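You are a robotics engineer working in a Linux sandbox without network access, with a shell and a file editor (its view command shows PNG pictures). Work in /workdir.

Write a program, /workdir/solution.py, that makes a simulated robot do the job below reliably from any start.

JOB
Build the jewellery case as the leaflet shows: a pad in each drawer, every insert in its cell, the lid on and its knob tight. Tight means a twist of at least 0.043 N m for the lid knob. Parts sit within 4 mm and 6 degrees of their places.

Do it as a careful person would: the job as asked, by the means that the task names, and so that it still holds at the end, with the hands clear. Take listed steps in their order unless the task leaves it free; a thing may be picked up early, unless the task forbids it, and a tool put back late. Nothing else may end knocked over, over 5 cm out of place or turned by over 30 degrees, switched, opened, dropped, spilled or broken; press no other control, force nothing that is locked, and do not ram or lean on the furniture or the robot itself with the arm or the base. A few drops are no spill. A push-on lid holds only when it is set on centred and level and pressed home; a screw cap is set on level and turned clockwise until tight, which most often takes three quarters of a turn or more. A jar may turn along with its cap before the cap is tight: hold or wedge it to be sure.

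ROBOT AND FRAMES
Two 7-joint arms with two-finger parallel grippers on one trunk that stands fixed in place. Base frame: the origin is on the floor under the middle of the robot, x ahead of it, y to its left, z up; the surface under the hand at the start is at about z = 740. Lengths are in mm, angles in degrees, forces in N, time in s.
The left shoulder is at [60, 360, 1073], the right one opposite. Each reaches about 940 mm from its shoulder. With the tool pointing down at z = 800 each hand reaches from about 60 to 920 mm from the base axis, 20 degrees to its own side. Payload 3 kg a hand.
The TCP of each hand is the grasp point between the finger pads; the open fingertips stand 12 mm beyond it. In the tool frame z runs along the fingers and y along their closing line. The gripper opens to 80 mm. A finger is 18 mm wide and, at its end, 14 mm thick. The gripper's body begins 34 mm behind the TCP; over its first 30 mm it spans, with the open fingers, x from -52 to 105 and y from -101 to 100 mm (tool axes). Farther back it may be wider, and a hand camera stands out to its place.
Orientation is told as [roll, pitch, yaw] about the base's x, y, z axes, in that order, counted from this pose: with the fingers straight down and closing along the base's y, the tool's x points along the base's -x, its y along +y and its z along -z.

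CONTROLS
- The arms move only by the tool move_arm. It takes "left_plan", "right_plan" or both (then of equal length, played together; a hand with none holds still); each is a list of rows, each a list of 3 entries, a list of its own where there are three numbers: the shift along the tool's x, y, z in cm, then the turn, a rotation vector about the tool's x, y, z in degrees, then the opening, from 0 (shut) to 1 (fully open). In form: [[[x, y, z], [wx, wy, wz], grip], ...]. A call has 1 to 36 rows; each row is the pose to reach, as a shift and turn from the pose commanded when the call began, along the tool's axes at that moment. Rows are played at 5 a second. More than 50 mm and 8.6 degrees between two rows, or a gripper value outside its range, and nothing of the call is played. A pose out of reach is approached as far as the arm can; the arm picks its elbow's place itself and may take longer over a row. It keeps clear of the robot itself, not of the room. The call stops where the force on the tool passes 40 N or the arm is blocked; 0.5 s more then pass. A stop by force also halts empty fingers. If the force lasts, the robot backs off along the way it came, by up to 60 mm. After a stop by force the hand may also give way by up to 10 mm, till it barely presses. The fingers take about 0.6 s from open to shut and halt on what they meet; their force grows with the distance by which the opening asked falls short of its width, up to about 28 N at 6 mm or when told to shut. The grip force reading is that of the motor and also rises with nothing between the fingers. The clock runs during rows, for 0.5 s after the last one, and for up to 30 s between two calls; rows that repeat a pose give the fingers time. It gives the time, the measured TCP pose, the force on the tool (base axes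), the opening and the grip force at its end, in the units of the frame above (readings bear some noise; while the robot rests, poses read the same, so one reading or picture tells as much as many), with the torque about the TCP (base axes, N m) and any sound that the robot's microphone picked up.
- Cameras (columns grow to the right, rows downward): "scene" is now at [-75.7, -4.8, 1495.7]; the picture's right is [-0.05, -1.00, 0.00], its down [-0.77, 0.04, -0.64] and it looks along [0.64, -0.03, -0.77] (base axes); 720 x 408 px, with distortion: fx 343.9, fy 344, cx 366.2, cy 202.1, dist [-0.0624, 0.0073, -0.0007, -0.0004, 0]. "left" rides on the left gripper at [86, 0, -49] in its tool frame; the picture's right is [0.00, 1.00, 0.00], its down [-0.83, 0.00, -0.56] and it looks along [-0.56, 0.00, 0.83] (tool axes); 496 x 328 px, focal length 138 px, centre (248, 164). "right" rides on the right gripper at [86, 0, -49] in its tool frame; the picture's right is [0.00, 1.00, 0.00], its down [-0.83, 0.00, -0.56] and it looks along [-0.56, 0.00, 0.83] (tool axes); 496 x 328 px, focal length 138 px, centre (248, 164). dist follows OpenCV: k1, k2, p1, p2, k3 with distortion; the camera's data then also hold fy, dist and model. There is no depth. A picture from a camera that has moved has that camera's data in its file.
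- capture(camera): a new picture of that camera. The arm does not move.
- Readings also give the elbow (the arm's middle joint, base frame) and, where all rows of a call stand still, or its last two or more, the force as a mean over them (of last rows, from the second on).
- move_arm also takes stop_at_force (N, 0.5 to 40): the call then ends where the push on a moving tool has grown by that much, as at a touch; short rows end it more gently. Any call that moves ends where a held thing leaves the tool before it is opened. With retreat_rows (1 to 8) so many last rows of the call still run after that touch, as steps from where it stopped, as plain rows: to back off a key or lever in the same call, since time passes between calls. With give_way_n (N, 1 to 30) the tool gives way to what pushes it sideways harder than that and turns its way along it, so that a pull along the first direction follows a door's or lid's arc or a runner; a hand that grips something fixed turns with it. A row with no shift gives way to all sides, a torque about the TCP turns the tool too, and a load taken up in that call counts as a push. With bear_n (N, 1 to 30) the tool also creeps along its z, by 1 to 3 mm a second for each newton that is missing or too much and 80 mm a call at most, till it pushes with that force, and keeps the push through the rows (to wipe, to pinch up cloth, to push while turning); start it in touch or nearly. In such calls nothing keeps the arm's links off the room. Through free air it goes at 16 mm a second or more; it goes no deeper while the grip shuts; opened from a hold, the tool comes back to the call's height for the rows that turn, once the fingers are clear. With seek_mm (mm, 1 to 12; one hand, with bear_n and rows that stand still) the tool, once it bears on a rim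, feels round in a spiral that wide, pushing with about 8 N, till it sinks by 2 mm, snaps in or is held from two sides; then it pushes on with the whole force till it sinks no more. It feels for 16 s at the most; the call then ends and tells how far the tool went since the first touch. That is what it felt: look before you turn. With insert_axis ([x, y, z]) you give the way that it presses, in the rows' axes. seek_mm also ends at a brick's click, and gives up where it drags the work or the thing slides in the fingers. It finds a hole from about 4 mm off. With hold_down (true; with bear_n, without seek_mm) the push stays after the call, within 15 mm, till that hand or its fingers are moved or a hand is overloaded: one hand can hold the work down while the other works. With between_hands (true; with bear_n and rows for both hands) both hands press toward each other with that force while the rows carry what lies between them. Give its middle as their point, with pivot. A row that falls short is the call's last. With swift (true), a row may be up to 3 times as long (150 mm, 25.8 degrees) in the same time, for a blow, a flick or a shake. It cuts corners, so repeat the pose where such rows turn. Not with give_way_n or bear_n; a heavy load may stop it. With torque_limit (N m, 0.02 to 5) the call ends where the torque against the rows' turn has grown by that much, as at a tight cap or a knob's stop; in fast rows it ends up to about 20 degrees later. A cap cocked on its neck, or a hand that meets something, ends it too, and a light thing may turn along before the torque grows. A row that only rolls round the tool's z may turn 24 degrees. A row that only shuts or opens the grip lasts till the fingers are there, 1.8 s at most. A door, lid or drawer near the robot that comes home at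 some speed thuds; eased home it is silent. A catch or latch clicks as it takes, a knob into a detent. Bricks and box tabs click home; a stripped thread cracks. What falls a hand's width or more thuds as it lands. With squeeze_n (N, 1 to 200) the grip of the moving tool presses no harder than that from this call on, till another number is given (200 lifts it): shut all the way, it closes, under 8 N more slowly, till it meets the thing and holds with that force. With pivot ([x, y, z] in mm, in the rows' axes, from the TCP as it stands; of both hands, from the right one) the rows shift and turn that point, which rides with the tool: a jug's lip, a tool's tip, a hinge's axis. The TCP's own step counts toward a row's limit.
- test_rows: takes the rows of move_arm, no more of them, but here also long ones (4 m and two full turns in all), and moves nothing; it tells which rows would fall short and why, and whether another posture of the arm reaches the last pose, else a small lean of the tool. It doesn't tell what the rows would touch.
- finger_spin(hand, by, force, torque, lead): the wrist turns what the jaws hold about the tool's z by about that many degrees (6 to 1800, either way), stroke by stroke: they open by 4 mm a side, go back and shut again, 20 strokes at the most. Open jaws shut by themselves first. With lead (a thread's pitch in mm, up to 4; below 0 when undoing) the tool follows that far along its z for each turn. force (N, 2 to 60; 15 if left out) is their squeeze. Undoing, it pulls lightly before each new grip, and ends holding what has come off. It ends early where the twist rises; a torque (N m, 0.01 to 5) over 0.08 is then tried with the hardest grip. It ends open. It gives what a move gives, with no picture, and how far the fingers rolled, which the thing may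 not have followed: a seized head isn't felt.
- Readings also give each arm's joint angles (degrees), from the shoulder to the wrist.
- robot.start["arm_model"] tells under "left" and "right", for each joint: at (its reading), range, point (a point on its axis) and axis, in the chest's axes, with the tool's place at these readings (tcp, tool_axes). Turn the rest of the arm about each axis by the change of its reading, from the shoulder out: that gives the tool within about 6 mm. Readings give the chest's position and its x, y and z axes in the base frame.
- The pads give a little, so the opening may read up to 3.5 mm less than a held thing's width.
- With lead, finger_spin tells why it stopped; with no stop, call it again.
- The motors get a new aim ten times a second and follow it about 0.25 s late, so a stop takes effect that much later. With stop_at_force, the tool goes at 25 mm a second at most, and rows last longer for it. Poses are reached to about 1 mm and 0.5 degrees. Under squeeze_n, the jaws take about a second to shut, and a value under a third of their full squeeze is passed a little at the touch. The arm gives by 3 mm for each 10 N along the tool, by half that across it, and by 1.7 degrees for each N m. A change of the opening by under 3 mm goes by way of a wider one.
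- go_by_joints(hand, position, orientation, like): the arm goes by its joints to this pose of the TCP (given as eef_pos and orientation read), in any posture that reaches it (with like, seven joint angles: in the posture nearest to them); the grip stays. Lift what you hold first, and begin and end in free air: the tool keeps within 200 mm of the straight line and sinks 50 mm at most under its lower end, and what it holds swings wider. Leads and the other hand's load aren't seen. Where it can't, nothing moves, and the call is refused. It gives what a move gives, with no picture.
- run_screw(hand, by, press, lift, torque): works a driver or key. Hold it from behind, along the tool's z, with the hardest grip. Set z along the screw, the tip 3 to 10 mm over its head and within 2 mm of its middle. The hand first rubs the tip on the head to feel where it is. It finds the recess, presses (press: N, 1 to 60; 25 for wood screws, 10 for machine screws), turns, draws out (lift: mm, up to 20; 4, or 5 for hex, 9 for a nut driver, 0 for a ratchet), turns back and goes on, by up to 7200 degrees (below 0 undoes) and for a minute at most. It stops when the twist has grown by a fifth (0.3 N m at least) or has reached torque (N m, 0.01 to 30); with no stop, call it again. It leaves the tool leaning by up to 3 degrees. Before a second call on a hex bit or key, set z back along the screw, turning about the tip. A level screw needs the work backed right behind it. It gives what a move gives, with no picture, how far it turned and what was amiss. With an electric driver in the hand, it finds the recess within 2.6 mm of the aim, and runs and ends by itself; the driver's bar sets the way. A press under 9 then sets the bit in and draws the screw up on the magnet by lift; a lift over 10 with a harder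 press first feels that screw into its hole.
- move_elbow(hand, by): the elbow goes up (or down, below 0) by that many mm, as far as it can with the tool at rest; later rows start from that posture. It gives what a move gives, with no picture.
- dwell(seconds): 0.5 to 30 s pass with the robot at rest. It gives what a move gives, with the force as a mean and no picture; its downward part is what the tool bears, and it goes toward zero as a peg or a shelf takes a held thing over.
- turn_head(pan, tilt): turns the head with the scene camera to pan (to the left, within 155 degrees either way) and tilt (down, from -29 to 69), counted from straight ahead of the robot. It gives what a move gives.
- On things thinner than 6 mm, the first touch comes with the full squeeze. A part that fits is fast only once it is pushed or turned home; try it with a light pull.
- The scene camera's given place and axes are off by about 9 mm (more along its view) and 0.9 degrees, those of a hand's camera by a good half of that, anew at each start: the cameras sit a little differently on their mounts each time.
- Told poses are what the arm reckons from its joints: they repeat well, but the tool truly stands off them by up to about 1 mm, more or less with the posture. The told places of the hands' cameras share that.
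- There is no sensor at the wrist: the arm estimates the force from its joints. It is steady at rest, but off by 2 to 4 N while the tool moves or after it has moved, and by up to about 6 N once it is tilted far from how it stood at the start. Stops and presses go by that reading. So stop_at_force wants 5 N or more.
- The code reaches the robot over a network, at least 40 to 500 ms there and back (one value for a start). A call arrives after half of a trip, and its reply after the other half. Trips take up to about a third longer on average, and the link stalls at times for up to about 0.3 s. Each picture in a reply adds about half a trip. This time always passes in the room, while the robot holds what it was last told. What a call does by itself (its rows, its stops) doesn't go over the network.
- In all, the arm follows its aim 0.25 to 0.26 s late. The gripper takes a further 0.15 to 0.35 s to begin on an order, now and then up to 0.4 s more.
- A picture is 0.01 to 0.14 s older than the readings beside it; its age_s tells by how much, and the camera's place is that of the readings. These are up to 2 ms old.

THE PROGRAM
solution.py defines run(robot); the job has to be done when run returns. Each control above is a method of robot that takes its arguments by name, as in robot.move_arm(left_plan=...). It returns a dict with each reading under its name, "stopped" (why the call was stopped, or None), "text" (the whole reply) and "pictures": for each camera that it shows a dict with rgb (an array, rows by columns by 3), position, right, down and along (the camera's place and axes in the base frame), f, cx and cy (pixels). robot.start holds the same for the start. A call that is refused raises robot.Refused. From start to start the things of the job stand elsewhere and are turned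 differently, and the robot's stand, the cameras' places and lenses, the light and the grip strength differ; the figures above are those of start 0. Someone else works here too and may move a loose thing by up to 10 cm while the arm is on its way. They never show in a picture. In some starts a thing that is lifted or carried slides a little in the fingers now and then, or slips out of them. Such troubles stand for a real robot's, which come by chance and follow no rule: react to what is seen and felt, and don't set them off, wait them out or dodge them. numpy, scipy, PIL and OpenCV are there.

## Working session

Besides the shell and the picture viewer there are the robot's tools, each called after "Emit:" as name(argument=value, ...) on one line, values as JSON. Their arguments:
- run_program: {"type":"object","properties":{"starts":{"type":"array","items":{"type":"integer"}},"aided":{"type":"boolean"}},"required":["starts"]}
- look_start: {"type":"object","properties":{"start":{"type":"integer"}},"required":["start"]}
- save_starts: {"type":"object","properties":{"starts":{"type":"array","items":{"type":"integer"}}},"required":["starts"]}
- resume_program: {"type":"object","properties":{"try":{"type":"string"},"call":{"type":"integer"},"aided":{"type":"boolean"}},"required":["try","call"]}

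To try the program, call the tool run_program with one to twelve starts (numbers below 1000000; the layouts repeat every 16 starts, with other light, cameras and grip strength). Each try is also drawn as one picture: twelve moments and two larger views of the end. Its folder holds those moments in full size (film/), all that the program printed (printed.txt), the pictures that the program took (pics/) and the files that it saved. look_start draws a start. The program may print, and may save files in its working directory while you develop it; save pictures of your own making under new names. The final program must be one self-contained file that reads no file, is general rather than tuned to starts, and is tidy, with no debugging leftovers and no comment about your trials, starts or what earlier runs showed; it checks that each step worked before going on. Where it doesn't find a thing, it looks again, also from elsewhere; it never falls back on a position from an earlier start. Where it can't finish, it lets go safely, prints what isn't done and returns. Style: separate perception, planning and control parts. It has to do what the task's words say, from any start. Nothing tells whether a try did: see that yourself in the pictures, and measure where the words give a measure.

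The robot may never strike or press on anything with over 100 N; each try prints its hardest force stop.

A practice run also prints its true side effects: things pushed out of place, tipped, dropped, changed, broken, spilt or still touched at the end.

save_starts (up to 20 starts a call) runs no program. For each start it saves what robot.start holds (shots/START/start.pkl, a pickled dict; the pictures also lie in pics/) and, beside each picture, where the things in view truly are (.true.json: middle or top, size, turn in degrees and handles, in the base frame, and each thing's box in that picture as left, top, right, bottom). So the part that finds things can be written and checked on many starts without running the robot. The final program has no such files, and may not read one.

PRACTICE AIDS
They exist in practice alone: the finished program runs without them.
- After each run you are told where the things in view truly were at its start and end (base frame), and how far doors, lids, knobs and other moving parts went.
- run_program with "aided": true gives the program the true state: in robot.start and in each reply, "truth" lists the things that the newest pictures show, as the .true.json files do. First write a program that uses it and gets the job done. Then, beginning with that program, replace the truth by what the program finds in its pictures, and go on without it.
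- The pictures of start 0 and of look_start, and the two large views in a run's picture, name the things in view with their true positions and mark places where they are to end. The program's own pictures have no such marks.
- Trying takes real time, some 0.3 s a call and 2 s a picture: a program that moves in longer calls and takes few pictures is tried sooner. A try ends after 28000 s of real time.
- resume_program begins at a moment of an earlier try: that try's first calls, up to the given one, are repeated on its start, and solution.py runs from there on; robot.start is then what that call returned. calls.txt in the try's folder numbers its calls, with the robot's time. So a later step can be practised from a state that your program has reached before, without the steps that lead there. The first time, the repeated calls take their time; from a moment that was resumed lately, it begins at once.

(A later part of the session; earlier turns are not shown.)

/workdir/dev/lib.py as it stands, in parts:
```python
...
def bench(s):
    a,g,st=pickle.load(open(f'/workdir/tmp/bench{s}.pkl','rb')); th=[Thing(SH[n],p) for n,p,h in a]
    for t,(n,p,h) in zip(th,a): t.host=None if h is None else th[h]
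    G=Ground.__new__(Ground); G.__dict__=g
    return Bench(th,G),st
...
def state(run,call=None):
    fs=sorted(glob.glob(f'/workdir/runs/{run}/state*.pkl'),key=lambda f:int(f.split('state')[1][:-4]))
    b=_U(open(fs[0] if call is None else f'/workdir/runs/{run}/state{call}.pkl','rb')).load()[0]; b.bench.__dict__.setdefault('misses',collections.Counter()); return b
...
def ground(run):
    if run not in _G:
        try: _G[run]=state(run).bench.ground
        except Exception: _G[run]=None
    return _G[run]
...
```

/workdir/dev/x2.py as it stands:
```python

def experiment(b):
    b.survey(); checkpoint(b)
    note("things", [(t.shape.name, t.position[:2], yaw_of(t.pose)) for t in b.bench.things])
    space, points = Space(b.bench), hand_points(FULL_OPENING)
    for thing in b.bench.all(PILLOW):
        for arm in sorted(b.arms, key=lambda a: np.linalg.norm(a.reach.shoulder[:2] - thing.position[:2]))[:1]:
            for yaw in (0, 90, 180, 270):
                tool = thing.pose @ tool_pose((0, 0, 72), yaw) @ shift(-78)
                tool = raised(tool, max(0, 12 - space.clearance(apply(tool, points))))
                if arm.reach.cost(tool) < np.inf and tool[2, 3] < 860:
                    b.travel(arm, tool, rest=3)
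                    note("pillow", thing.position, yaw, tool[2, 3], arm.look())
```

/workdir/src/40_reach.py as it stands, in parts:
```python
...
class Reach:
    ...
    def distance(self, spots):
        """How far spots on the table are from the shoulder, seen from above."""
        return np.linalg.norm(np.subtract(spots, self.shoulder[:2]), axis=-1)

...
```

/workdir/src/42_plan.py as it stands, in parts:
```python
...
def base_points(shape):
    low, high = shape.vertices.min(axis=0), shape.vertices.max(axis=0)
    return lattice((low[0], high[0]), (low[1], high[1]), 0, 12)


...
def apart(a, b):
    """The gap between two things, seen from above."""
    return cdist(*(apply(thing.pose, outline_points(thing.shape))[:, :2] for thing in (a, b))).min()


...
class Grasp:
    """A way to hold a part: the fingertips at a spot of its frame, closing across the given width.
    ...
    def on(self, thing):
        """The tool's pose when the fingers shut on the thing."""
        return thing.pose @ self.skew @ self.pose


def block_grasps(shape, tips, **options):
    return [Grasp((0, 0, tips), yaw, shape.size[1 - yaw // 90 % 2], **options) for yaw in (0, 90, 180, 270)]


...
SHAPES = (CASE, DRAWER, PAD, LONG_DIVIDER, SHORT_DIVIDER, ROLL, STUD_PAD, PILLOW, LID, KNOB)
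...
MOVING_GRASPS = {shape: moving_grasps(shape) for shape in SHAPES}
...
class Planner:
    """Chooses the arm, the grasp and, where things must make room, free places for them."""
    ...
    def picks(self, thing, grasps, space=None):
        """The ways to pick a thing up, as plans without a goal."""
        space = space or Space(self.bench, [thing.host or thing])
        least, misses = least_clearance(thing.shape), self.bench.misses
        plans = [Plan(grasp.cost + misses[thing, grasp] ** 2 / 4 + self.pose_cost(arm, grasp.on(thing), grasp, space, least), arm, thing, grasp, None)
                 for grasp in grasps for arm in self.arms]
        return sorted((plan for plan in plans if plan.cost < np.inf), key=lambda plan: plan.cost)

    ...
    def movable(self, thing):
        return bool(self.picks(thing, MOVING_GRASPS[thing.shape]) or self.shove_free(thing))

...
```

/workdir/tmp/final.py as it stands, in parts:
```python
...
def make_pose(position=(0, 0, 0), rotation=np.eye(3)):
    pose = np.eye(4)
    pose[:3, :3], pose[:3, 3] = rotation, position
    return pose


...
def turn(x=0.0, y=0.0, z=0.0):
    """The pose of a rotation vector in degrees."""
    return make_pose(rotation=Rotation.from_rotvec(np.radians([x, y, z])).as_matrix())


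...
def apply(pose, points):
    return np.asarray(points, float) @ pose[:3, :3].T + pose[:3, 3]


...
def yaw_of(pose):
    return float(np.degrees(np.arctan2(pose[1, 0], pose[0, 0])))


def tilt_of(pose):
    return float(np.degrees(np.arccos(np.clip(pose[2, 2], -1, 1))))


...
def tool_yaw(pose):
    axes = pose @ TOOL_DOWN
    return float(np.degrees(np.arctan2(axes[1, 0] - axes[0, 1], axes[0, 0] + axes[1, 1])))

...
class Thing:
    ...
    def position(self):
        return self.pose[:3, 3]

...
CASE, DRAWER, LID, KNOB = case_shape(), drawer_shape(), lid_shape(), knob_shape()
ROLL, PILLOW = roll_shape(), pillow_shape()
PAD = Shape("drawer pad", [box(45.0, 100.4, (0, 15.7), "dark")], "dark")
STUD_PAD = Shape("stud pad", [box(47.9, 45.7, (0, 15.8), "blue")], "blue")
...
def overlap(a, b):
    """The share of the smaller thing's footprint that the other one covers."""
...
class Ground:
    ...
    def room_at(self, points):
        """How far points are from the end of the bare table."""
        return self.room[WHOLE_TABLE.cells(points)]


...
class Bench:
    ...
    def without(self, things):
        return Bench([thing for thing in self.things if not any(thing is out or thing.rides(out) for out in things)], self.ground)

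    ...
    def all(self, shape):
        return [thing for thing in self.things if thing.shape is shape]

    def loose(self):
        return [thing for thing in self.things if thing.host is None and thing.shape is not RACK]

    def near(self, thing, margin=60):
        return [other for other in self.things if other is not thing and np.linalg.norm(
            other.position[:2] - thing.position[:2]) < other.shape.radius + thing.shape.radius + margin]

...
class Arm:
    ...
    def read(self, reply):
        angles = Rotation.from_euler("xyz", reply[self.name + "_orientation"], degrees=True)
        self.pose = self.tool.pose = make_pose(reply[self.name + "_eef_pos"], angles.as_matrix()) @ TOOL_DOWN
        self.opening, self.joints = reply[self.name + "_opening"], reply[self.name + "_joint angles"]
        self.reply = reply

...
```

```bash
cd /workdir && cat tmp/t106.py; cat dev/lib.py; sed -n 365,420p src/42_plan.py; cat src/40_reach.py
```

```text
exec(open('/workdir/dev/lib.py').read())
b=state('033_start106',159); pad=max(b.bench.all(PAD),key=lambda t:t.position[0]); print(pad.position,yaw_of(pad.pose))
sp=Space(b.bench,[pad]); arm=b.arms[0]; print(arm.reach.missed)
for g in MOVING_GRASPS[PAD]:
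    t=g.on(pad); c=arm.reach.cost(t)
    if c<np.inf:
        pts=apply(t,g.points); cl=pts[:,2]-sp.tight[sp.grid.cells(pts)]; k=cl.argmin(); print(g.spot,round(tool_yaw(t)),round(180-tilt_of(t)),round(c,2),round(cl[k],1),g.points[k].round(),pts[k].round())
H=(sp.tight-740); im=cv2.applyColorMap((soft(H,0,120)*255).astype(np.uint8),cv2.COLORMAP_JET); WHOLE_TABLE.paint(im,apply(pad.pose,PAD.vertices),(255,255,255)); im[b.bench.ground.room<1]//=2
v,th=look('033_start106',44); r=raw(v,2)
im=cv2.resize(im[::-1,::-1],None,fx=1.55,fy=1.55); im=cv2.resize(im,(r.shape[1],im.shape[0])); cv2.imwrite('tmp/o.png',np.vstack([im,r]))
import sys,time,glob,json,pickle,os
for f in sorted(glob.glob('/workdir/src/*.py')): exec(compile(open(f).read(),f,'exec'))
exec(open('/workdir/dev/vis.py').read())
def rd(r,n):
    return make_pose(r[n+'_eef_pos'],Rotation.from_euler('xyz',r[n+'_orientation'],degrees=True).as_matrix())@TOOL_DOWN
def survey(s,run='006'):
    d=pickle.load(open(glob.glob(f'/workdir/runs/{run}*_start{s}/survey.pkl')[0],'rb')); st=d['start']
    cams={n:Camera(st['pictures'][n],rd(st,n)) for n in('left','right')}
    vs=[]
    for v in sorted(d['views'],key=lambda v:abs(tool_yaw(v['pose']))+abs(v['pose'][1,3])/100):
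        w=View(v['pic'],cams[v['arm']],v['pose'],v['op'],Bench()); w.raw=v; vs.append(w)
    return vs,cams,st
def truth(s):
    return json.load(open(glob.glob(f'/workdir/shots/{s%16}/pics/*scene.true.json')[0]))['things']
SH={x.name:x for x in(CASE,LID,KNOB,FULL_RACK,DRAWER,PAD,ROLL,STUD_PAD,PILLOW,RACK,LONG_DIVIDER,SHORT_DIVIDER)}
def solved(s):
    vs,cams,st=survey(s); a,b=pickle.load(open(f'/workdir/tmp/found{s}.pkl','rb'))
    for n in cams: cams[n].mount=b[n]
    return vs,cams,st,[Thing(SH[n],p) for n,p in a]
def g8(a,lo=0,hi=1): return cv2.cvtColor((soft(a,lo,hi)*255).astype(np.uint8)[::-1,::-1].copy(),cv2.COLOR_GRAY2BGR)
def note(*a): pass
class FakeArm:
    def __init__(s,st,n): s.name=n; s.reach=Reach(st,n)
def bench(s):
    a,g,st=pickle.load(open(f'/workdir/tmp/bench{s}.pkl','rb')); th=[Thing(SH[n],p) for n,p,h in a]
    for t,(n,p,h) in zip(th,a): t.host=None if h is None else th[h]
    G=Ground.__new__(Ground); G.__dict__=g
    return Bench(th,G),st
def look(run,n,after=False):
    d=pickle.load(open(f'/workdir/runs/{run}/look{n:03d}.pkl','rb'))
    c=Camera.__new__(Camera); c.__dict__=d['cam']
    th=pickle.load(open(f'/workdir/runs/{run}/look{n:03d}.after','rb')) if after else d['things']
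    th=[Thing(SH[a],p) for a,p in th]; tool=Thing(hand_shape(80),d['pose'])
    for k,h in enumerate(d.get('hosts',())):
        if h is not None: th[k].ride(tool if h<0 else th[h])
    b=Bench(th,ground(run)); v=View(d['pic'],c,d['pose'],d['op'],b); v.raw=d; v.bench=b
    return v,th
def raw(v,sc=1): return cv2.resize(np.asarray(v.raw['pic']['rgb'])[:,:,2::-1].copy(),None,fx=sc,fy=sc,interpolation=cv2.INTER_CUBIC)
def survey2(run,n=10):
    "fresh (uncalibrated) survey views of a run"
    cams={}; vs=[]
    for k in range(n):
        d=pickle.load(open(f'/workdir/runs/{run}/look{k:03d}.pkl','rb'))
        if d['arm'] not in cams:
            c=Camera.__new__(Camera); c.told_mount=c.mount=d['cam']['told_mount']; c.table_colour=None; cams[d['arm']]=c
        v=View(d['pic'],cams[d['arm']],d['pose'],d['op'],Bench()); v.raw=d; vs.append(v)
    return vs,cams

class _U(pickle.Unpickler):
    def persistent_load(self,i): return None if i=='robot' else globals()[i[6:]] if i.startswith('class ') else SH[i]
def state(run,call=None):
    fs=sorted(glob.glob(f'/workdir/runs/{run}/state*.pkl'),key=lambda f:int(f.split('state')[1][:-4]))
    b=_U(open(fs[0] if call is None else f'/workdir/runs/{run}/state{call}.pkl','rb')).load()[0]; b.bench.__dict__.setdefault('misses',collections.Counter()); return b
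_G={}
def ground(run):
    if run not in _G:
        try: _G[run]=state(run).bench.ground
        except Exception: _G[run]=None
    return _G[run]
def _told(r): return ''
def checkpoint(b): pass

    def serving_cost(self, place):
        return cost_of(self.service(place))

    def put_down(self, picks, pose, space):
        """The best of the picks with which the thing can be stood at a pose, or None."""
        costs = [self.pose_cost(pick.arm, pose @ pick.grasp.pose, pick.grasp, space, least_clearance(pick.thing.shape)) for pick in picks]
        return cheapest(pick._replace(cost=pick.cost + cost, goal=pose) for pick, cost in zip(picks, costs))

    def free_spots(self, thing, reserved, wanted=40):
        """Poses on the table that leave room round the thing, the roomy and near ones first."""
        taken = np.zeros(WHOLE_TABLE.x.shape, np.uint8)
        for other in [*self.bench.things, *self.bench.blocked, *reserved]:
            if other is not thing and not other.rides(thing):
                WHOLE_TABLE.paint(taken, apply(other.pose, other.shape.vertices))
        room = np.minimum(ndimage.distance_transform_edt(taken == 0) * WHOLE_TABLE.cell, self.bench.ground.room)
        centres = np.c_[WHOLE_TABLE.x[::6, ::6].ravel(), WHOLE_TABLE.y[::6, ::6].ravel()]
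        centres = centres[room[WHOLE_TABLE.cells(centres)] > thing.shape.size[:2].min() / 2 + 8]
        spots = []
        for yaw in range(0, 360, 30):
            outline = apply(turn(z=yaw), base_points(thing.shape))[:, :2]
            least = room[WHOLE_TABLE.cells(centres[:, None] + outline)].min(axis=1)
            costs = (wanted - least.clip(0, wanted)) / 8 + np.linalg.norm(centres - thing.position[:2], axis=1) / 200
            spots += [(cost, x, y, yaw) for cost, (x, y) in zip(costs[least > 10], centres[least > 10])]
        return sorted(spots)

    def move_aside(self, thing, reserved, onward=lambda: 0.0):
        """A way to move a thing to the free spot at which onward() gives the least cost for going on, or None."""
        picks, start, best = self.picks(thing, MOVING_GRASPS[thing.shape])[:12], thing.pose, None
        space = Space(self.bench, [thing])
        for spot_cost, x, y, yaw in self.free_spots(thing, reserved) if picks else ():
            if spot_cost + picks[0].cost + 1 > cost_of(best):
                break
            thing.pose = standing(x, y, TABLE_Z, yaw)
            plan = self.put_down(picks, thing.pose, space)
            best = cheapest([best, plan and plan._replace(cost=spot_cost + plan.cost + onward())])
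        thing.pose = start
        return best

    def set_down(self, held, spots):
        """A way to lay the thing of a plan on one of the free spots, as upright as its grasp allows, and its pose at rest."""
        space, (_, pose, rest) = Space(self.bench, [held.thing]), landing(held.thing.shape, held.grasp)
        near = (spot for spot in spots if 280 < held.arm.reach.distance(spot[1:3]) < 660)
        for _, x, y, yaw in itertools.islice(near, 2500) if pose is not None else ():
            plan = self.put_down([held._replace(cost=0)], standing(x, y, 0, yaw) @ pose, space)
            if plan and plan.cost < 0.4:
                return plan, standing(x, y, 0, yaw) @ rest
        return None

    def turn_over(self, thing, reserved):
        """The same for a fallen thing that has yet to be picked up, or None."""
        space, options = Space(self.bench, [thing], thing.centre), []
        for pick in self.picks(thing, loose_grasps(thing), space):
            tool = pick.grasp.on(thing)
            if all(self.pose_cost(pick.arm, make_pose(back * way_up(tool)) @ tool, pick.grasp, space) < np.inf for back in (12, 25, 40)):
                options.append(pick._replace(cost=pick.cost + landing(thing.shape, pick.grasp)[0]))

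# ======================================================================================== planning

UPPER_ARM, FOREARM, LONGEST_STRETCH = 327.0, 393.0, 695.0


class Reach:
    """Which tool poses an arm can take, and the ways between them."""

    def __init__(self, start, name):
        model = start["arm_model"][name]
        self.shoulder = np.add(start["chest position"], model["point"][1])
        self.side = 1.0 if name == "left" else -1.0
        self.shoulder_sense = np.sign(model["axis"][0][2])
        self.wrist_sense = -np.sign(np.dot(model["axis"][6], model["tool_axes"][2]))
        low, high = model["range"][6]
        self.wrist_middle, self.wrist_span = self.wrist_sense * (low + high) / 2, (high - low) / 2
        self.missed = []      # goals that the arm didn't get to

    def distance(self, spots):
        """How far spots on the table are from the shoulder, seen from above."""
        return np.linalg.norm(np.subtract(spots, self.shoulder[:2]), axis=-1)

    def bearing(self, pose):
        x, y = pose[:2, 3] - self.shoulder[:2]
        return np.degrees(np.arctan2(y, x))

    def wrist_turn(self, pose):
        """The last joint's angle, counted from the middle of its range."""
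        return wrap(tool_yaw(pose) - self.bearing(pose) - self.wrist_middle)

    def posture(self, pose):
        """Rough joint angles for a pose with the elbow up."""
        wrist = self.wrist_sense * (self.wrist_turn(pose) + self.wrist_middle)
        return [float(self.shoulder_sense * self.bearing(pose)), 25.0, 0.0, 100.0, 0.0, 75.0, float(wrist)]

    def easy_pose(self, start, spot):
        """The tool pointing down at a spot, mirrored to the arm's side, with the last joint as near as is easy to how it starts."""
        spot = make_pose(np.multiply(spot, (1, self.side, 1)))
        return tool_pose(spot[:3, 3], np.clip(self.wrist_turn(start), -110, 110) + self.wrist_middle + self.bearing(spot))

    def wrist(self, pose):
        """Where the wrist is, counted from the shoulder."""
        axis = pose[:3, 2]
        to_flange = pose[:3, 3] - 210 * axis - self.shoulder
        outward = to_flange - (to_flange @ axis) * axis
        return to_flange - 88 * outward / np.linalg.norm(outward)

    def cost(self, pose):
        """Grows as the pose nears the arm's limits, or those at which the wrist flips over; infinite beyond the limits."""
        outward, sideways, upward = (turn(z=-self.bearing(pose)) @ pose)[:3, 2]
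        wrist_room = self.wrist_span - abs(self.wrist_turn(pose)) - 1.3 * abs(np.degrees(np.arcsin(sideways)))
        wrist = self.wrist(pose)
        stretch, from_other_shoulder = np.linalg.norm([wrist, wrist + (0, 2 * self.shoulder[1], 0)], axis=1)
        if not 225 < stretch < LONGEST_STRETCH or wrist_room < 14 or from_other_shoulder < 290:
            return np.inf
        at_wrist = np.arccos((FOREARM ** 2 + stretch ** 2 - UPPER_ARM ** 2) / (2 * FOREARM * stretch))
        forearm_slope = np.arcsin(wrist[2] / stretch) - at_wrist - np.radians(12)
        bend = outward * np.sin(forearm_slope) - upward * np.cos(forearm_slope)
        cost = max(0.0, stretch - 620) / 60 + max(0.0, 35 - wrist_room) / 20 + 4 * max(0.0, abs(sideways) - 2 * bend - 0.1)
        return cost + 3 * sum(close(pose, goal, 70, 25) for goal in self.missed)

    def leg(self, start, goal, step=45.0):
        """Rows on a straight line that speed up and slow down gently, turning the way the wrist allows."""
        yaws = [self.wrist_turn(pose) + self.bearing(pose) + self.wrist_middle for pose in (start, goal)]
        ends = np.array([np.r_[to_vector(turn(z=-yaw) @ pose @ TOOL_DOWN)[3:5], yaw, pose[:3, 3]]
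                         for yaw, pose in zip(yaws, (start, goal))])
        change = ends[1] - ends[0]
        count = int(np.ceil(max(np.linalg.norm(change[3:]) / step, np.linalg.norm(change[:3]) / 7.5, 1)))
        speeds = np.convolve(np.ones(count), np.ones(min(count, 3)))
        states = ends[0] + np.cumsum(speeds)[:, None] / speeds.sum() * change
        return [standing(*state[3:], state[2]) @ turn(*state[:2]) @ TOOL_DOWN for state in states]
```

```bash
cd /workdir && cat src/50_arm.py; cat dev/debug.py; cat mk.sh
```

```text
# ========================================================================================= control


class Setback(Exception):
    """A step didn't work, and the job goes on from how things are."""


class Stuck(Exception):
    """The job can't go on."""


class Arm:
    """One arm with its gripper and its camera."""

    def __init__(self, robot, name, bench):
        self.robot, self.name, self.bench = robot, name, bench
        self.reach = Reach(robot.start, name)
        self.tool = Thing(hand_shape(FULL_OPENING), np.eye(4))
        self.read(robot.start)
        self.aim, self.grip = self.pose, min(self.opening, FULL_OPENING)
        self.camera = Camera(robot.start["pictures"][name], self.pose)
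        self.load, self.grasp, self.held_opening, self.parked = None, None, 0.0, False

    def read(self, reply):
        angles = Rotation.from_euler("xyz", reply[self.name + "_orientation"], degrees=True)
        self.pose = self.tool.pose = make_pose(reply[self.name + "_eef_pos"], angles.as_matrix()) @ TOOL_DOWN
        self.opening, self.joints = reply[self.name + "_opening"], reply[self.name + "_joint angles"]
        self.reply = reply

    def send(self, poses, **options):
        """One call with a row for each pose. True if the last one was reached without a stop."""
        steps = [to_vector(inverse(self.aim) @ pose) for pose in poses]
        rows = [[(step[:3] / 10).tolist(), step[3:].tolist(), self.grip / FULL_OPENING] for step in steps]
        self.read(self.robot.move_arm(**{self.name + "_plan": rows}, **options))
        distance, angle = gap(poses[-1], self.pose)
        reached = not self.reply["stopped"] and distance < 6 and angle < 3
        self.aim = poses[-1] if reached and "bear_n" not in options else self.pose
        return reached

    def play(self, poses, grip=None, **options):
        """Plays rows through the poses. True if the last one was reached without a stop."""
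        self.grip = self.grip if grip is None else float(np.clip(grip, 0, FULL_OPENING))
        reached = True
        while poses and reached:
            count = next((k + 1 for k, pose in enumerate(poses[:36]) if gap(self.aim, pose)[1] > 130), 36)
            reached, poses = self.send(poses[:count], **options), poses[count:]
        if self.load is not None:
            self.check_load()
        return reached

    def true_up(self):
        """Forgets the drift between the aim and the tool that builds up on a long way."""
        self.aim = make_pose(self.pose[:3, 3], self.aim[:3, :3])

    def check_load(self):
        if "left the tool" in (self.reply["stopped"] or ""):
            self.send([self.aim] * 8)
        if self.opening < max(self.held_opening / 2, self.held_opening - 12):
            note("DROPPED", self.load, self.load.position, self.opening)
            self.bench.lost, self.load = self.load, None
            self.bench.lost.ride(None)
            raise Setback(f"the {self.bench.lost.shape.name} slipped out of the fingers")

    @property
    def wound_up(self):
        """Whether the elbow has swung far round from the top."""
        return abs(self.joints[2]) > 60 and abs(self.joints[1]) > 10

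    def unwind(self, *goals):
        """Goes by the joints, with the elbow at the top, to the first of the goals that it can. The tool swings on the way."""
        for goal in goals:
            angles = Rotation.from_matrix((goal @ TOOL_DOWN)[:3, :3]).as_euler("xyz", degrees=True)
            with contextlib.suppress(self.robot.Refused):
                self.read(self.robot.go_by_joints(hand=self.name, position=goal[:3, 3].tolist(), orientation=angles.tolist(),
                                                  like=self.reach.posture(goal)))
                break
        else:
            note("refused")
            self.read(self.robot.move_elbow(hand=self.name, by=200))
        self.aim = self.pose
        note("unwound", self.name, self.joints)

    def go(self, *goals, grip=None, step=45.0, rest=0, **options):
        """Straight legs through the goals, with so many still rows at the end."""
        poses = [self.aim]
        for goal in goals:
            poses += self.reach.leg(poses[-1], goal, step)
        return self.play(poses[1:] + [poses[-1]] * rest, grip, **options)

    def arrive(self, goal, run_up, points, tries=5):
        """Comes to the goal by way of the run-up, and again with a corrected aim while the joints'
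        friction leaves the points (in the tool frame) off to the side."""
        aim, direction = goal, run_up / np.linalg.norm(run_up)
        for _ in range(tries):
            if not self.go(make_pose(run_up) @ aim, aim, step=10, rest=3):
                return False
            error = apply(self.pose, points) - apply(goal, points)
            note("arrive", np.abs(error).max(axis=0))
            if np.abs(error - np.outer(error @ direction, direction)).max() < 0.35:
                break
            aim = aim @ between(np.eye(4), inverse(self.pose) @ goal, 0.8)
        return True

    def feel(self, move, force=7.0, step=3.0):
        """Shifts the tool, stopping at a touch. Returns by how much it fell short."""
        start, length = self.aim, np.linalg.norm(move)
        before, count = self.pose[:3, 3], int(np.ceil(length / step))
        self.play([make_pose(move * k / count) @ start for k in range(1, count + 1)], stop_at_force=force)
        note("feel", move, self.pose[:3, 3] - before, self.force, bool(self.reply["stopped"]))
        return length - (self.pose[:3, 3] - before) @ move / length

    def feel_to(self, goal, force=8.0, step=5.0):
        """The same, to the position of a pose."""
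        return self.feel((goal - self.pose)[:3, 3], force, step)

    def press(self, force):
        """Pushes straight down till the push has grown by that force, and eases off again."""
        start = self.pose
        self.feel(-0.4 * force * UP, force, 1.5)
        self.go(start)

    def seek(self):
        """Bears lightly on a rim and feels round for the way in."""
        down = self.aim[:3, :3].T @ -UP
        self.play([self.aim] * 8, bear_n=8, insert_axis=down.tolist(), seek_mm=2.5)
        note("seek", self.pose[:3, 3], self.force, _told(self.reply))
        if not self.reply["stopped"]:
            self.go(raised(self.aim, 3))
            self.aim = self.pose

    def spin(self, degrees, torque):
        """Turns what is between the fingers clockwise and lets go of it. True if the twist rose to the torque."""
        self.read(self.robot.finger_spin(hand=self.name, by=degrees, force=15, torque=torque, lead=THREAD_PITCH))
        self.aim, self.grip = self.pose, self.opening
        note("spin", self.pose[:3, 3], self.reply["stopped"], _told(self.reply))
        return "twist" in self.reply["text"]

    def set_grip(self, opening, squeeze=200):
        """Opens or shuts the fingers; again if a stop has halted them."""
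        for _ in range(3):
            self.play([self.aim], opening, squeeze_n=squeeze)
            if not self.reply["stopped"]:
                break

    def take(self, thing, grasp):
        """Shuts the fingers on a thing. False, with the fingers open again, if they don't find its width."""
        self.set_grip(0, PINCH if thing.shape in DIVIDERS and grasp.width > 10 else SQUEEZE.get(thing.shape, 200))
        if thing.shape is PILLOW:
            self.play([self.aim] * 6)
        note("grip", thing, self.opening, grasp.width, self.reply[self.name + "_gripper_force"])
        least = grasp.width / 2 if thing.shape is PILLOW else max(grasp.width - 4, 0.4)
        if not least < self.opening < grasp.width + 2:
            self.set_grip(max(grasp.opening, self.opening + 5))
            return False
        offset = to_vector(inverse(grasp.on(thing)) @ self.pose) * (1, 0, 1, 0, 1, 0)
        thing.host, thing.seat = self.tool, inverse(grasp.pose @ from_vector(offset))
        self.load, self.grasp, self.held_opening = thing, grasp, self.opening
        return True

    def let_go(self, host, seat, play=7.0):
        """Opens the fingers by so much and leaves the load at its seat in the host, or on the table."""
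        self.load.host, self.load.seat, self.load = host, seat, None
        self.set_grip(self.grasp.width + play)

    def look(self):
        picture = self.robot.capture(camera=self.name)["pictures"][self.name]
        return View(picture, self.camera, self.pose, self.opening, self.bench)


# ---- development only
import pickle, os, sys, types, io, time, traceback
np.set_printoptions(precision=2, suppress=True, linewidth=200)
_S = dict(calls=0, t=0, looks=0, bench=None)
_log = open("log.txt", "w")
_SHAPES = {s.name: s for s in (CASE, LID, KNOB, FULL_RACK, DRAWER, PAD, ROLL, STUD_PAD, PILLOW, RACK, LONG_DIVIDER, SHORT_DIVIDER)}


def _fmt(a):
    if isinstance(a, Thing): return a.shape.name
    if isinstance(a, View): return "v%d" % getattr(a, "n", -1)
    if isinstance(a, (float, np.floating)): return "%.2f" % a
    if isinstance(a, (tuple, list)): return "(" + ",".join(_fmt(b) for b in a) + ")"
    return str(a)


def _told(reply):
    return [l[:230] for l in reply["text"].split("\n") if l and not l.startswith(("left_", "right_", "chest", "head", "t:"))]


def note(*a):
    _log.write("[%d %.0f] " % (_S["calls"], _S["t"]) + " ".join(_fmt(b) for b in a) + "\n"); _log.flush()
    if isinstance(a[-1], View) and hasattr(a[-1], "n"):
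        pickle.dump([(t.shape.name, t.pose) for t in _S["bench"].things], open("look%03d.after" % a[-1].n, "wb"))


class _Proxy:
    def __init__(self, robot): self._r, self.start, self.Refused = robot, robot.start, robot.Refused
    def __getattr__(self, name):
        def call(**kw):
            reply = getattr(self._r, name)(**kw)
            _S["calls"] += 1; _S["t"] = reply.get("t", _S["t"]); _S["reply"] = reply
            if reply.get("stopped") and name != "finger_spin" and "stop_at_force" not in kw: note("STOPPED", reply["stopped"])
            if "passed its limit" in reply["text"]: note("LIMIT", name, [k for k in kw], reply.get("stopped"), [reply[a + "_wrist_force"] for a in ("left", "right")], [reply[a + "_joint angles"] for a in ("left", "right")], [reply[a + "_eef_pos"] for a in ("left", "right")], [reply[a + "_elbow"] for a in ("left", "right")])
            extra = [l for l in reply["text"].split("\n") if l.lower().startswith(("sound", "heard", "micro"))]
            if extra: note("SOUND", *extra)
            return reply
        return call


Arm.force = property(lambda self: np.array(self.reply[self.name + "_wrist_force"], float))
_look = Arm.look
def _dev_look(self):
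    view = _look(self); view.n = _S["looks"]; _S["looks"] += 1
    things = [(t.shape.name, t.pose) for t in _S["bench"].things]
    note("JOINTS", self.name, [int(j) for j in self.joints])
    pickle.dump(dict(pic=_S["reply"]["pictures"][self.name], pose=self.pose, op=self.opening, arm=self.name, cam=dict(self.camera.__dict__),
                     things=things, hosts=[None if t.host is None else _S['bench'].things.index(t.host) if t.host in _S['bench'].things else -1 for t in _S['bench'].things], call=_S["calls"], truth=_S["reply"].get("truth")), open("look%03d.pkl" % view.n, "wb"))
    truth = _S["reply"].get("truth")
    if truth and self.load is not None:
        t = self.load; mid = apply(t.pose, (t.shape.vertices.min(axis=0) + t.shape.vertices.max(axis=0)) / 2)
        items = truth["things"] if isinstance(truth, dict) else truth
        best = min((i for i in items if "centre" in i), key=lambda i: np.linalg.norm(mid - i["centre"]))
        if np.linalg.norm(mid - best["centre"]) < 25:
            note("TRUE", best["name"], "tool-axes", (best["centre"] - mid) @ self.pose[:3, :3], "yaw", wrap(best.get("yaw", 0) - yaw_of(t.pose), 90), "tilt", best.get("tilt"))
    return view
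Arm.look = _dev_look


class _P(pickle.Pickler):
    def persistent_id(self, o):
        if isinstance(o, _Proxy): return "robot"
        if isinstance(o, type) and o.__name__ == "Refused": return "robot"
        if isinstance(o, Shape) and o.name in _SHAPES: return o.name
        if isinstance(o, type) and globals().get(o.__name__) is o and o.__module__ == __name__: return "class " + o.__name__


def checkpoint(builder):
    note("CHECKPOINT")
    for arm in builder.arms: arm.reply = {k: v for k, v in arm.reply.items() if k != "pictures"}
    _P(open("state%d.pkl" % _S["calls"], "wb")).dump((builder, _S["calls"], _S["looks"]))


def run(robot):
    robot = _Proxy(robot)
    if "arm_model" not in robot.start or robot.start["t"] > 0:
        class U(pickle.Unpickler):
            def persistent_load(self, i): return robot if i == "robot" else globals()[i[6:]] if i.startswith("class ") else _SHAPES[i]
        builder, _S["calls"], _S["looks"] = U(open("/workdir/runs/" + RESUME + ".pkl", "rb")).load()
    else:
        builder = Builder(robot)
    _S["bench"] = builder.bench
    t0 = time.process_time()
    try:
        builder.refusal = robot.Refused; builder.__dict__.setdefault("knocks", 0); builder.__dict__.setdefault("obstacle", None); builder.bench.__dict__.setdefault("doubts", collections.Counter()); builder.bench.__dict__.setdefault("blocked", collections.deque(maxlen=3)); builder.__dict__.setdefault("pressed", set()); builder.bench.__dict__.setdefault("misses", collections.Counter()); [a.reach.__dict__.setdefault("missed", []) for a in builder.arms]
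        globals().get("experiment", Builder.build)(builder)
    except Exception:
        note("EXC", traceback.format_exc()[-900:]); print(traceback.format_exc().strip().split("\n")[-1][-100:])
    if "experiment" not in globals(): builder.withdraw()
    note("cpu", time.process_time() - t0)
#!/bin/bash
cd /workdir; cat src/*.py dev/debug.py $@ > solution.py; python -c "
import py_compile;py_compile.compile('solution.py',doraise=True)"; date
```

```bash
cd /workdir && cat > tmp/mc.py <<'EOF'
exec(open('/workdir/dev/lib.py').read())
if len(sys.argv)>1: exec(open(sys.argv[1]).read())
rng=np.random.default_rng(0)
runs={}
for r in sorted(glob.glob('runs/03[23]_start*')): runs[int(r.split('start')[1])%16]=r[5:]
tot=collections.Counter(); bad=collections.Counter(); out=[]
t0=time.time()
for lay,r in sorted(runs.items()):
    b=state(r); pl=b.planner
    for t in b.bench.loose():
        if t.shape is CASE: continue
        p0=t.pose; n=0
        for _ in range(200):
            d=rng.uniform(50,100); a=rng.uniform(0,360); yw=rng.uniform(-40,40)
            t.pose=make_pose(apply(turn(z=a),(d,0,0)))@p0@turn(z=yw)
            pts=apply(t.pose,base_points(t.shape))
            if b.bench.ground.room_at(pts).min()<3: continue
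            if any(o is not t and o.host is None and apart(o,t)<12 for o in b.bench.near(t,10)): continue
            if any(o is not t and overlap(o,t)>0 for o in b.bench.near(t,10)): continue
            n+=1; tot[t.shape.name]+=1
            alone=Planner(b.bench.without([o for o in b.bench.loose() if o is not t]),b.arms)
            if not alone.movable(t):
                bad[t.shape.name]+=1; out.append((r,t.shape.name,t.position[:2].round(),round(yaw_of(t.pose)),[round(a.reach.distance(t.position[:2])) for a in b.arms],round(b.bench.ground.room_at(pts).min())))
            if n>=6: break
        t.pose=p0
print(tot,bad,time.time()-t0)
for o in out: print(o)
EOF
python tmp/mc.py
```

```text
Counter({'drawer pad': 288, 'ring roll': 288, 'drawer': 276, 'stud pad': 191, 'watch pillow': 190, 'lid': 96, 'knob': 96}) Counter({'drawer pad': 14, 'lid': 9, 'ring roll': 6, 'stud pad': 4}) 17.492248058319092
('033_start113', 'drawer pad', array([973., 254.]), 95, [919, 1101], 25)
('032_start99', 'ring roll', array([ 709., -476.]), 164, [1058, 659], 10)
('032_start99', 'ring roll', array([ 852., -475.]), 133, [1151, 800], 10)
('032_start100', 'lid', array([ 925., -468.]), -4, [1197, 872], 35)
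('032_start100', 'lid', array([ 904., -584.]), -10, [1266, 873], 5)
('032_start100', 'drawer pad', array([905., 194.]), 152, [861, 1011], 40)
('032_start100', 'drawer pad', array([901., 194.]), 143, [857, 1007], 45)
('032_start100', 'drawer pad', array([893., 190.]), 147, [850, 998], 42)
('032_start103', 'lid', array([ 896., -405.]), 155, [1133, 837], 50)
('032_start103', 'drawer pad', array([870.,  33.]), 6, [874, 900], 24)
('032_start103', 'drawer pad', array([835.,  40.]), 0, [839, 872], 55)
('032_start103', 'drawer pad', array([873.,  78.]), 16, [861, 924], 8)
('032_start103', 'drawer pad', array([909., 278.]), 36, [853, 1062], 39)
('032_start103', 'drawer pad', array([935., 250.]), 47, [882, 1067], 8)
('032_start103', 'drawer pad', array([862., -32.]), 31, [893, 867], 19)
('032_start103', 'stud pad', array([ 837., -508.]), 160, [1165, 791], 12)
('032_start103', 'stud pad', array([ 869., -503.]), 149, [1183, 822], 15)
('032_start103', 'stud pad', array([ 869., -508.]), 152, [1187, 823], 10)
('032_start103', 'ring roll', array([ 718., -521.]), 157, [1100, 678], 12)
('033_start120', 'drawer pad', array([ 766., -144.]), 6, [867, 738], 22)
('033_start120', 'drawer pad', array([ 779., -132.]), 8, [871, 754], 7)
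('033_start105', 'ring roll', array([ 777., -527.]), 159, [1140, 736], 8)
('033_start106', 'drawer pad', array([928., 341.]), 111, [869, 1116], 24)
('033_start108', 'drawer pad', array([910., 223.]), 128, [861, 1031], 6)
('033_start109', 'lid', array([ 915., -302.]), 61, [1081, 857], 42)
('033_start109', 'lid', array([ 924., -247.]), 89, [1055, 871], 38)
('033_start109', 'lid', array([ 911., -275.]), 112, [1062, 855], 52)
('033_start109', 'lid', array([ 893., -183.]), 107, [995, 852], 10)
('033_start109', 'lid', array([ 867., -173.]), 97, [967, 828], 22)
('033_start109', 'lid', array([ 902., -300.]), 113, [1070, 844], 60)
('033_start110', 'ring roll', array([ 493., -625.]), 162, [1076, 508], 8)
('033_start111', 'stud pad', array([ 922., -458.]), 137, [1188, 867], 67)
('033_start111', 'ring roll', array([ 671., -522.]), 151, [1073, 632], 8)
```

```bash
cd /workdir && cp -r src src_031 && cat > tmp/x1.py <<'EOF'
def more(shape):
    g=[]
    for pitch in (0,15,-15,30,-30,45,-45):
        if shape is PAD:
            g+=[Grasp((0,y,shape.height/4),yaw,shape.size[0],pitch,skew,cost=abs(y)/25) for y in (0,-25,25) for yaw in (90,270) for skew in (-30,-15,15,30)]
        if abs(pitch)<45: continue
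        if shape in (PAD,DRAWER):
            g+=[Grasp((0,y,shape.height/4),yaw,shape.size[0],pitch,cost=abs(y)/25) for y in (0,-20,20,-38,38) for yaw in (90,270)]
        elif shape is ROLL:
            g+=block_grasps(shape,3,pitch=pitch)
            g+=[Grasp((0,0,3),yaw,shape.size[1],pitch,skew) for yaw in (0,180) for skew in (-45,-30,-15,15,30,45)]
        elif shape in (STUD_PAD,PILLOW):
            g+=[grasp for skew in (0,-20,20) for grasp in block_grasps(shape,shape.height/4,pitch=pitch,skew=skew)]
        elif shape is KNOB:
            g+=[Grasp((0,0,6),yaw,23.2,pitch) for yaw in range(0,360,20)]
    if shape is LID:
        g+=[Grasp((0,0,13.6),yaw,5,pitch,cost=abs(pitch)/10) for yaw in range(0,360,30) for pitch in (-30,30)]
    return g
for s in SHAPES: MOVING_GRASPS[s]+=more(s)
EOF
python tmp/mc.py tmp/x1.py; grep -h "search\|has moved\|no longer" runs/03[0-3]_start*/log.txt | head -60
```

```text
Counter({'drawer pad': 288, 'ring roll': 288, 'drawer': 276, 'stud pad': 191, 'watch pillow': 190, 'lid': 96, 'knob': 96}) Counter({'ring roll': 4, 'stud pad': 4, 'drawer pad': 3, 'lid': 3}) 23.877187252044678
('033_start113', 'drawer pad', array([973., 254.]), 95, [919, 1101], 25)
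('032_start99', 'ring roll', array([ 709., -476.]), 164, [1058, 659], 10)
('032_start100', 'lid', array([ 925., -468.]), -4, [1197, 872], 35)
('032_start100', 'lid', array([ 904., -584.]), -10, [1266, 873], 5)
('032_start100', 'drawer pad', array([905., 194.]), 152, [861, 1011], 40)
('032_start103', 'drawer pad', array([870.,  33.]), 6, [874, 900], 24)
('032_start103', 'stud pad', array([ 837., -508.]), 160, [1165, 791], 12)
('032_start103', 'stud pad', array([ 869., -503.]), 149, [1183, 822], 15)
('032_start103', 'stud pad', array([ 869., -508.]), 152, [1187, 823], 10)
('032_start103', 'ring roll', array([ 718., -521.]), 157, [1100, 678], 12)
('033_start105', 'ring roll', array([ 777., -527.]), 159, [1140, 736], 8)
('033_start109', 'lid', array([ 924., -247.]), 89, [1055, 871], 38)
('033_start110', 'ring roll', array([ 493., -625.]), 162, [1076, 508], 8)
('033_start111', 'stud pad', array([ 922., -458.]), 137, [1188, 867], 67)
[150 321] search watch pillow ()
[370 753] search watch pillow ()
[117 279] search stud pad ([451.02  39.57 740.  ])
[121 270] search drawer pad ([789.57 -68.65 740.  ])
[306 643] search short divider ([680.52  77.81 740.  ])
[317 664] search short divider ([652.52  67.51 740.  ])
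[342 717] search short divider ([678.05  72.82 740.  ])
[353 736] search short divider ([651.93  72.29 740.  ])
[357 742] search short divider ([676.85  71.45 740.  ])
[359 746] search short divider ([650.57  69.45 740.  ])
[363 751] search short divider ([673.46  64.97 740.  ])
[365 755] search short divider ([650.43  70.31 740.  ])
[369 761] search short divider ([673.55  65.56 740.  ])
[371 764] search short divider ([651.61  71.84 740.  ])
[375 770] search short divider ([674.99  67.03 740.  ])
[377 774] search short divider ([652.03  72.85 740.  ])
[381 780] search short divider ([675.53  68.91 740.  ])
[383 783] search short divider ([652.04  73.04 740.  ])
[387 789] search short divider ([675.33  68.19 740.  ])
[389 792] search short divider ([652.26  72.78 740.  ])
[393 798] search short divider ([675.3   68.07 740.  ])
[395 802] search short divider ([651.63  72.04 740.  ])
[399 807] search short divider ([674.79  67.26 740.  ])
[401 811] search short divider ([652.2   72.95 740.  ])
[405 817] search short divider ([674.06  65.76 740.  ])
[407 820] search short divider ([654.87  78.03 740.  ])
[411 826] search short divider ([675.91  69.27 740.  ])
[413 830] search short divider ([651.46  71.85 740.  ])
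[417 835] search short divider ([674.62  67.08 740.  ])
[419 839] search short divider ([651.06  70.93 740.  ])
[423 845] search short divider ([674.21  66.16 740.  ])
[425 848] search short divider ([653.05  74.67 740.  ])
[429 854] search short divider ([671.45  61.83 740.  ])
[431 858] search short divider ([650.54  70.3  740.  ])
[435 863] search short divider ([673.54  65.62 740.  ])
[137 362] search ring roll ()
[481 1346] search stud pad ([ 579.71 -193.05  740.  ])
[481 1346] search ring roll ([ 632.05 -254.2   740.  ])
[337 711] search lid ([ 727.44 -259.96  740.  ])
[36 107] search drawer ([486.71 122.42 740.  ])
[75 206] search drawer ()
[386 828] search watch pillow ([ 659.05 -323.1   740.  ])
[134 291] search drawer ()
[173 358] search drawer ([590.66  82.08 740.  ])
[411 812] search knob ([ 799.86 -357.21  740.  ])
[102 230] search case ()
[123 297] search case ([618.94 -48.37 740.  ])
[345 758] search lid ()
[82 204] search drawer pad ([908.32 262.59 740.  ])
[117 266] search drawer pad ([874.84 365.61 740.  ])
[35 114] search watch pillow ()
[363 831] search watch pillow ()
[373 851] search watch pillow ([ 589.12 -157.49  740.  ])
[373 851] search watch pillow ([ 483.99 -154.15  740.  ])
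[375 856] search stud pad ([ 571.31 -356.23  740.  ])
[68 180] search drawer ([722.81 280.15 740.  ])
[140 357] search drawer pad ([895.13 325.37 740.  ])
[221 464] search case ([538.39  58.88 740.  ])
[34 109] search case ()
[45 134] search case ([791.89  67.25 740.  ])
```

```bash
cd /workdir && sed 's/if shape is PAD:/if False:/' tmp/x1.py > tmp/x2.py && python tmp/mc.py tmp/x2.py; cat > tmp/t106b.py <<'EOF'
exec(open('/workdir/dev/lib.py').read())
exec(open(sys.argv[1]).read())
b=state('033_start106',159); pad=max(b.bench.all(PAD),key=lambda t:t.position[0]); print(pad.position,yaw_of(pad.pose))
for p in b.planner.picks(pad,MOVING_GRASPS[PAD])[:8]:
    t=p.grasp.on(pad); print(round(p.cost,2),p.arm.name,p.grasp.spot,round(tool_yaw(t)),round(180-tilt_of(t)),round(yaw_of(p.grasp.skew)))
EOF
python tmp/t106b.py tmp/x2.py; echo; python tmp/t106b.py tmp/x1.py; grep -h "grip " runs/0[23]*_start*/log.txt | awk '{print $4,$5}' | sort | uniq -c | sort -rn | head
```

```text
Counter({'drawer pad': 288, 'ring roll': 288, 'drawer': 276, 'stud pad': 191, 'watch pillow': 190, 'lid': 96, 'knob': 96}) Counter({'drawer pad': 13, 'ring roll': 4, 'stud pad': 4, 'lid': 3}) 22.129210233688354
('033_start113', 'drawer pad', array([973., 254.]), 95, [919, 1101], 25)
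('032_start99', 'ring roll', array([ 709., -476.]), 164, [1058, 659], 10)
('032_start100', 'lid', array([ 925., -468.]), -4, [1197, 872], 35)
('032_start100', 'lid', array([ 904., -584.]), -10, [1266, 873], 5)
('032_start100', 'drawer pad', array([905., 194.]), 152, [861, 1011], 40)
('032_start100', 'drawer pad', array([901., 194.]), 143, [857, 1007], 45)
('032_start100', 'drawer pad', array([893., 190.]), 147, [850, 998], 42)
('032_start103', 'drawer pad', array([870.,  33.]), 6, [874, 900], 24)
('032_start103', 'drawer pad', array([835.,  40.]), 0, [839, 872], 55)
('032_start103', 'drawer pad', array([873.,  78.]), 16, [861, 924], 8)
('032_start103', 'drawer pad', array([909., 278.]), 36, [853, 1062], 39)
('032_start103', 'drawer pad', array([935., 250.]), 47, [882, 1067], 8)
('032_start103', 'drawer pad', array([862., -32.]), 31, [893, 867], 19)
('032_start103', 'stud pad', array([ 837., -508.]), 160, [1165, 791], 12)
('032_start103', 'stud pad', array([ 869., -503.]), 149, [1183, 822], 15)
('032_start103', 'stud pad', array([ 869., -508.]), 152, [1187, 823], 10)
('032_start103', 'ring roll', array([ 718., -521.]), 157, [1100, 678], 12)
('033_start120', 'drawer pad', array([ 766., -144.]), 6, [867, 738], 22)
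('033_start120', 'drawer pad', array([ 779., -132.]), 8, [871, 754], 7)
('033_start105', 'ring roll', array([ 777., -527.]), 159, [1140, 736], 8)
('033_start106', 'drawer pad', array([928., 341.]), 111, [869, 1116], 24)
('033_start109', 'lid', array([ 924., -247.]), 89, [1055, 871], 38)
('033_start110', 'ring roll', array([ 493., -625.]), 162, [1076, 508], 8)
('033_start111', 'stud pad', array([ 922., -458.]), 137, [1188, 867], 67)
[895.41 325.26 740.  ] 123.45850679922788
6.79 left [ 0.   38.    3.92] -147 45 0

[895.41 325.26 740.  ] 123.45850679922788
5.31 left [ 0.   25.    3.92] 3 15 -30
5.37 left [ 0.   25.    3.92] -162 30 -15
5.37 left [ 0.   25.    3.92] 18 30 -15
5.41 left [ 0.   25.    3.92] -177 15 -30
5.52 left [ 0.   25.    3.92] 3 30 -30
5.71 left [ 0.   25.    3.92] -177 30 -30
6.79 left [ 0.   38.    3.92] -147 45 0
7.84 left [ 0.   25.    3.92] -162 45 -15
    424 ring roll
    419 drawer pad
    263 stud pad
    247 watch pillow
    246 drawer 49.30
    209 short divider
    164 drawer 49.20
    138 drawer 49.40
    104 long divider
     97 drawer 49.50
```

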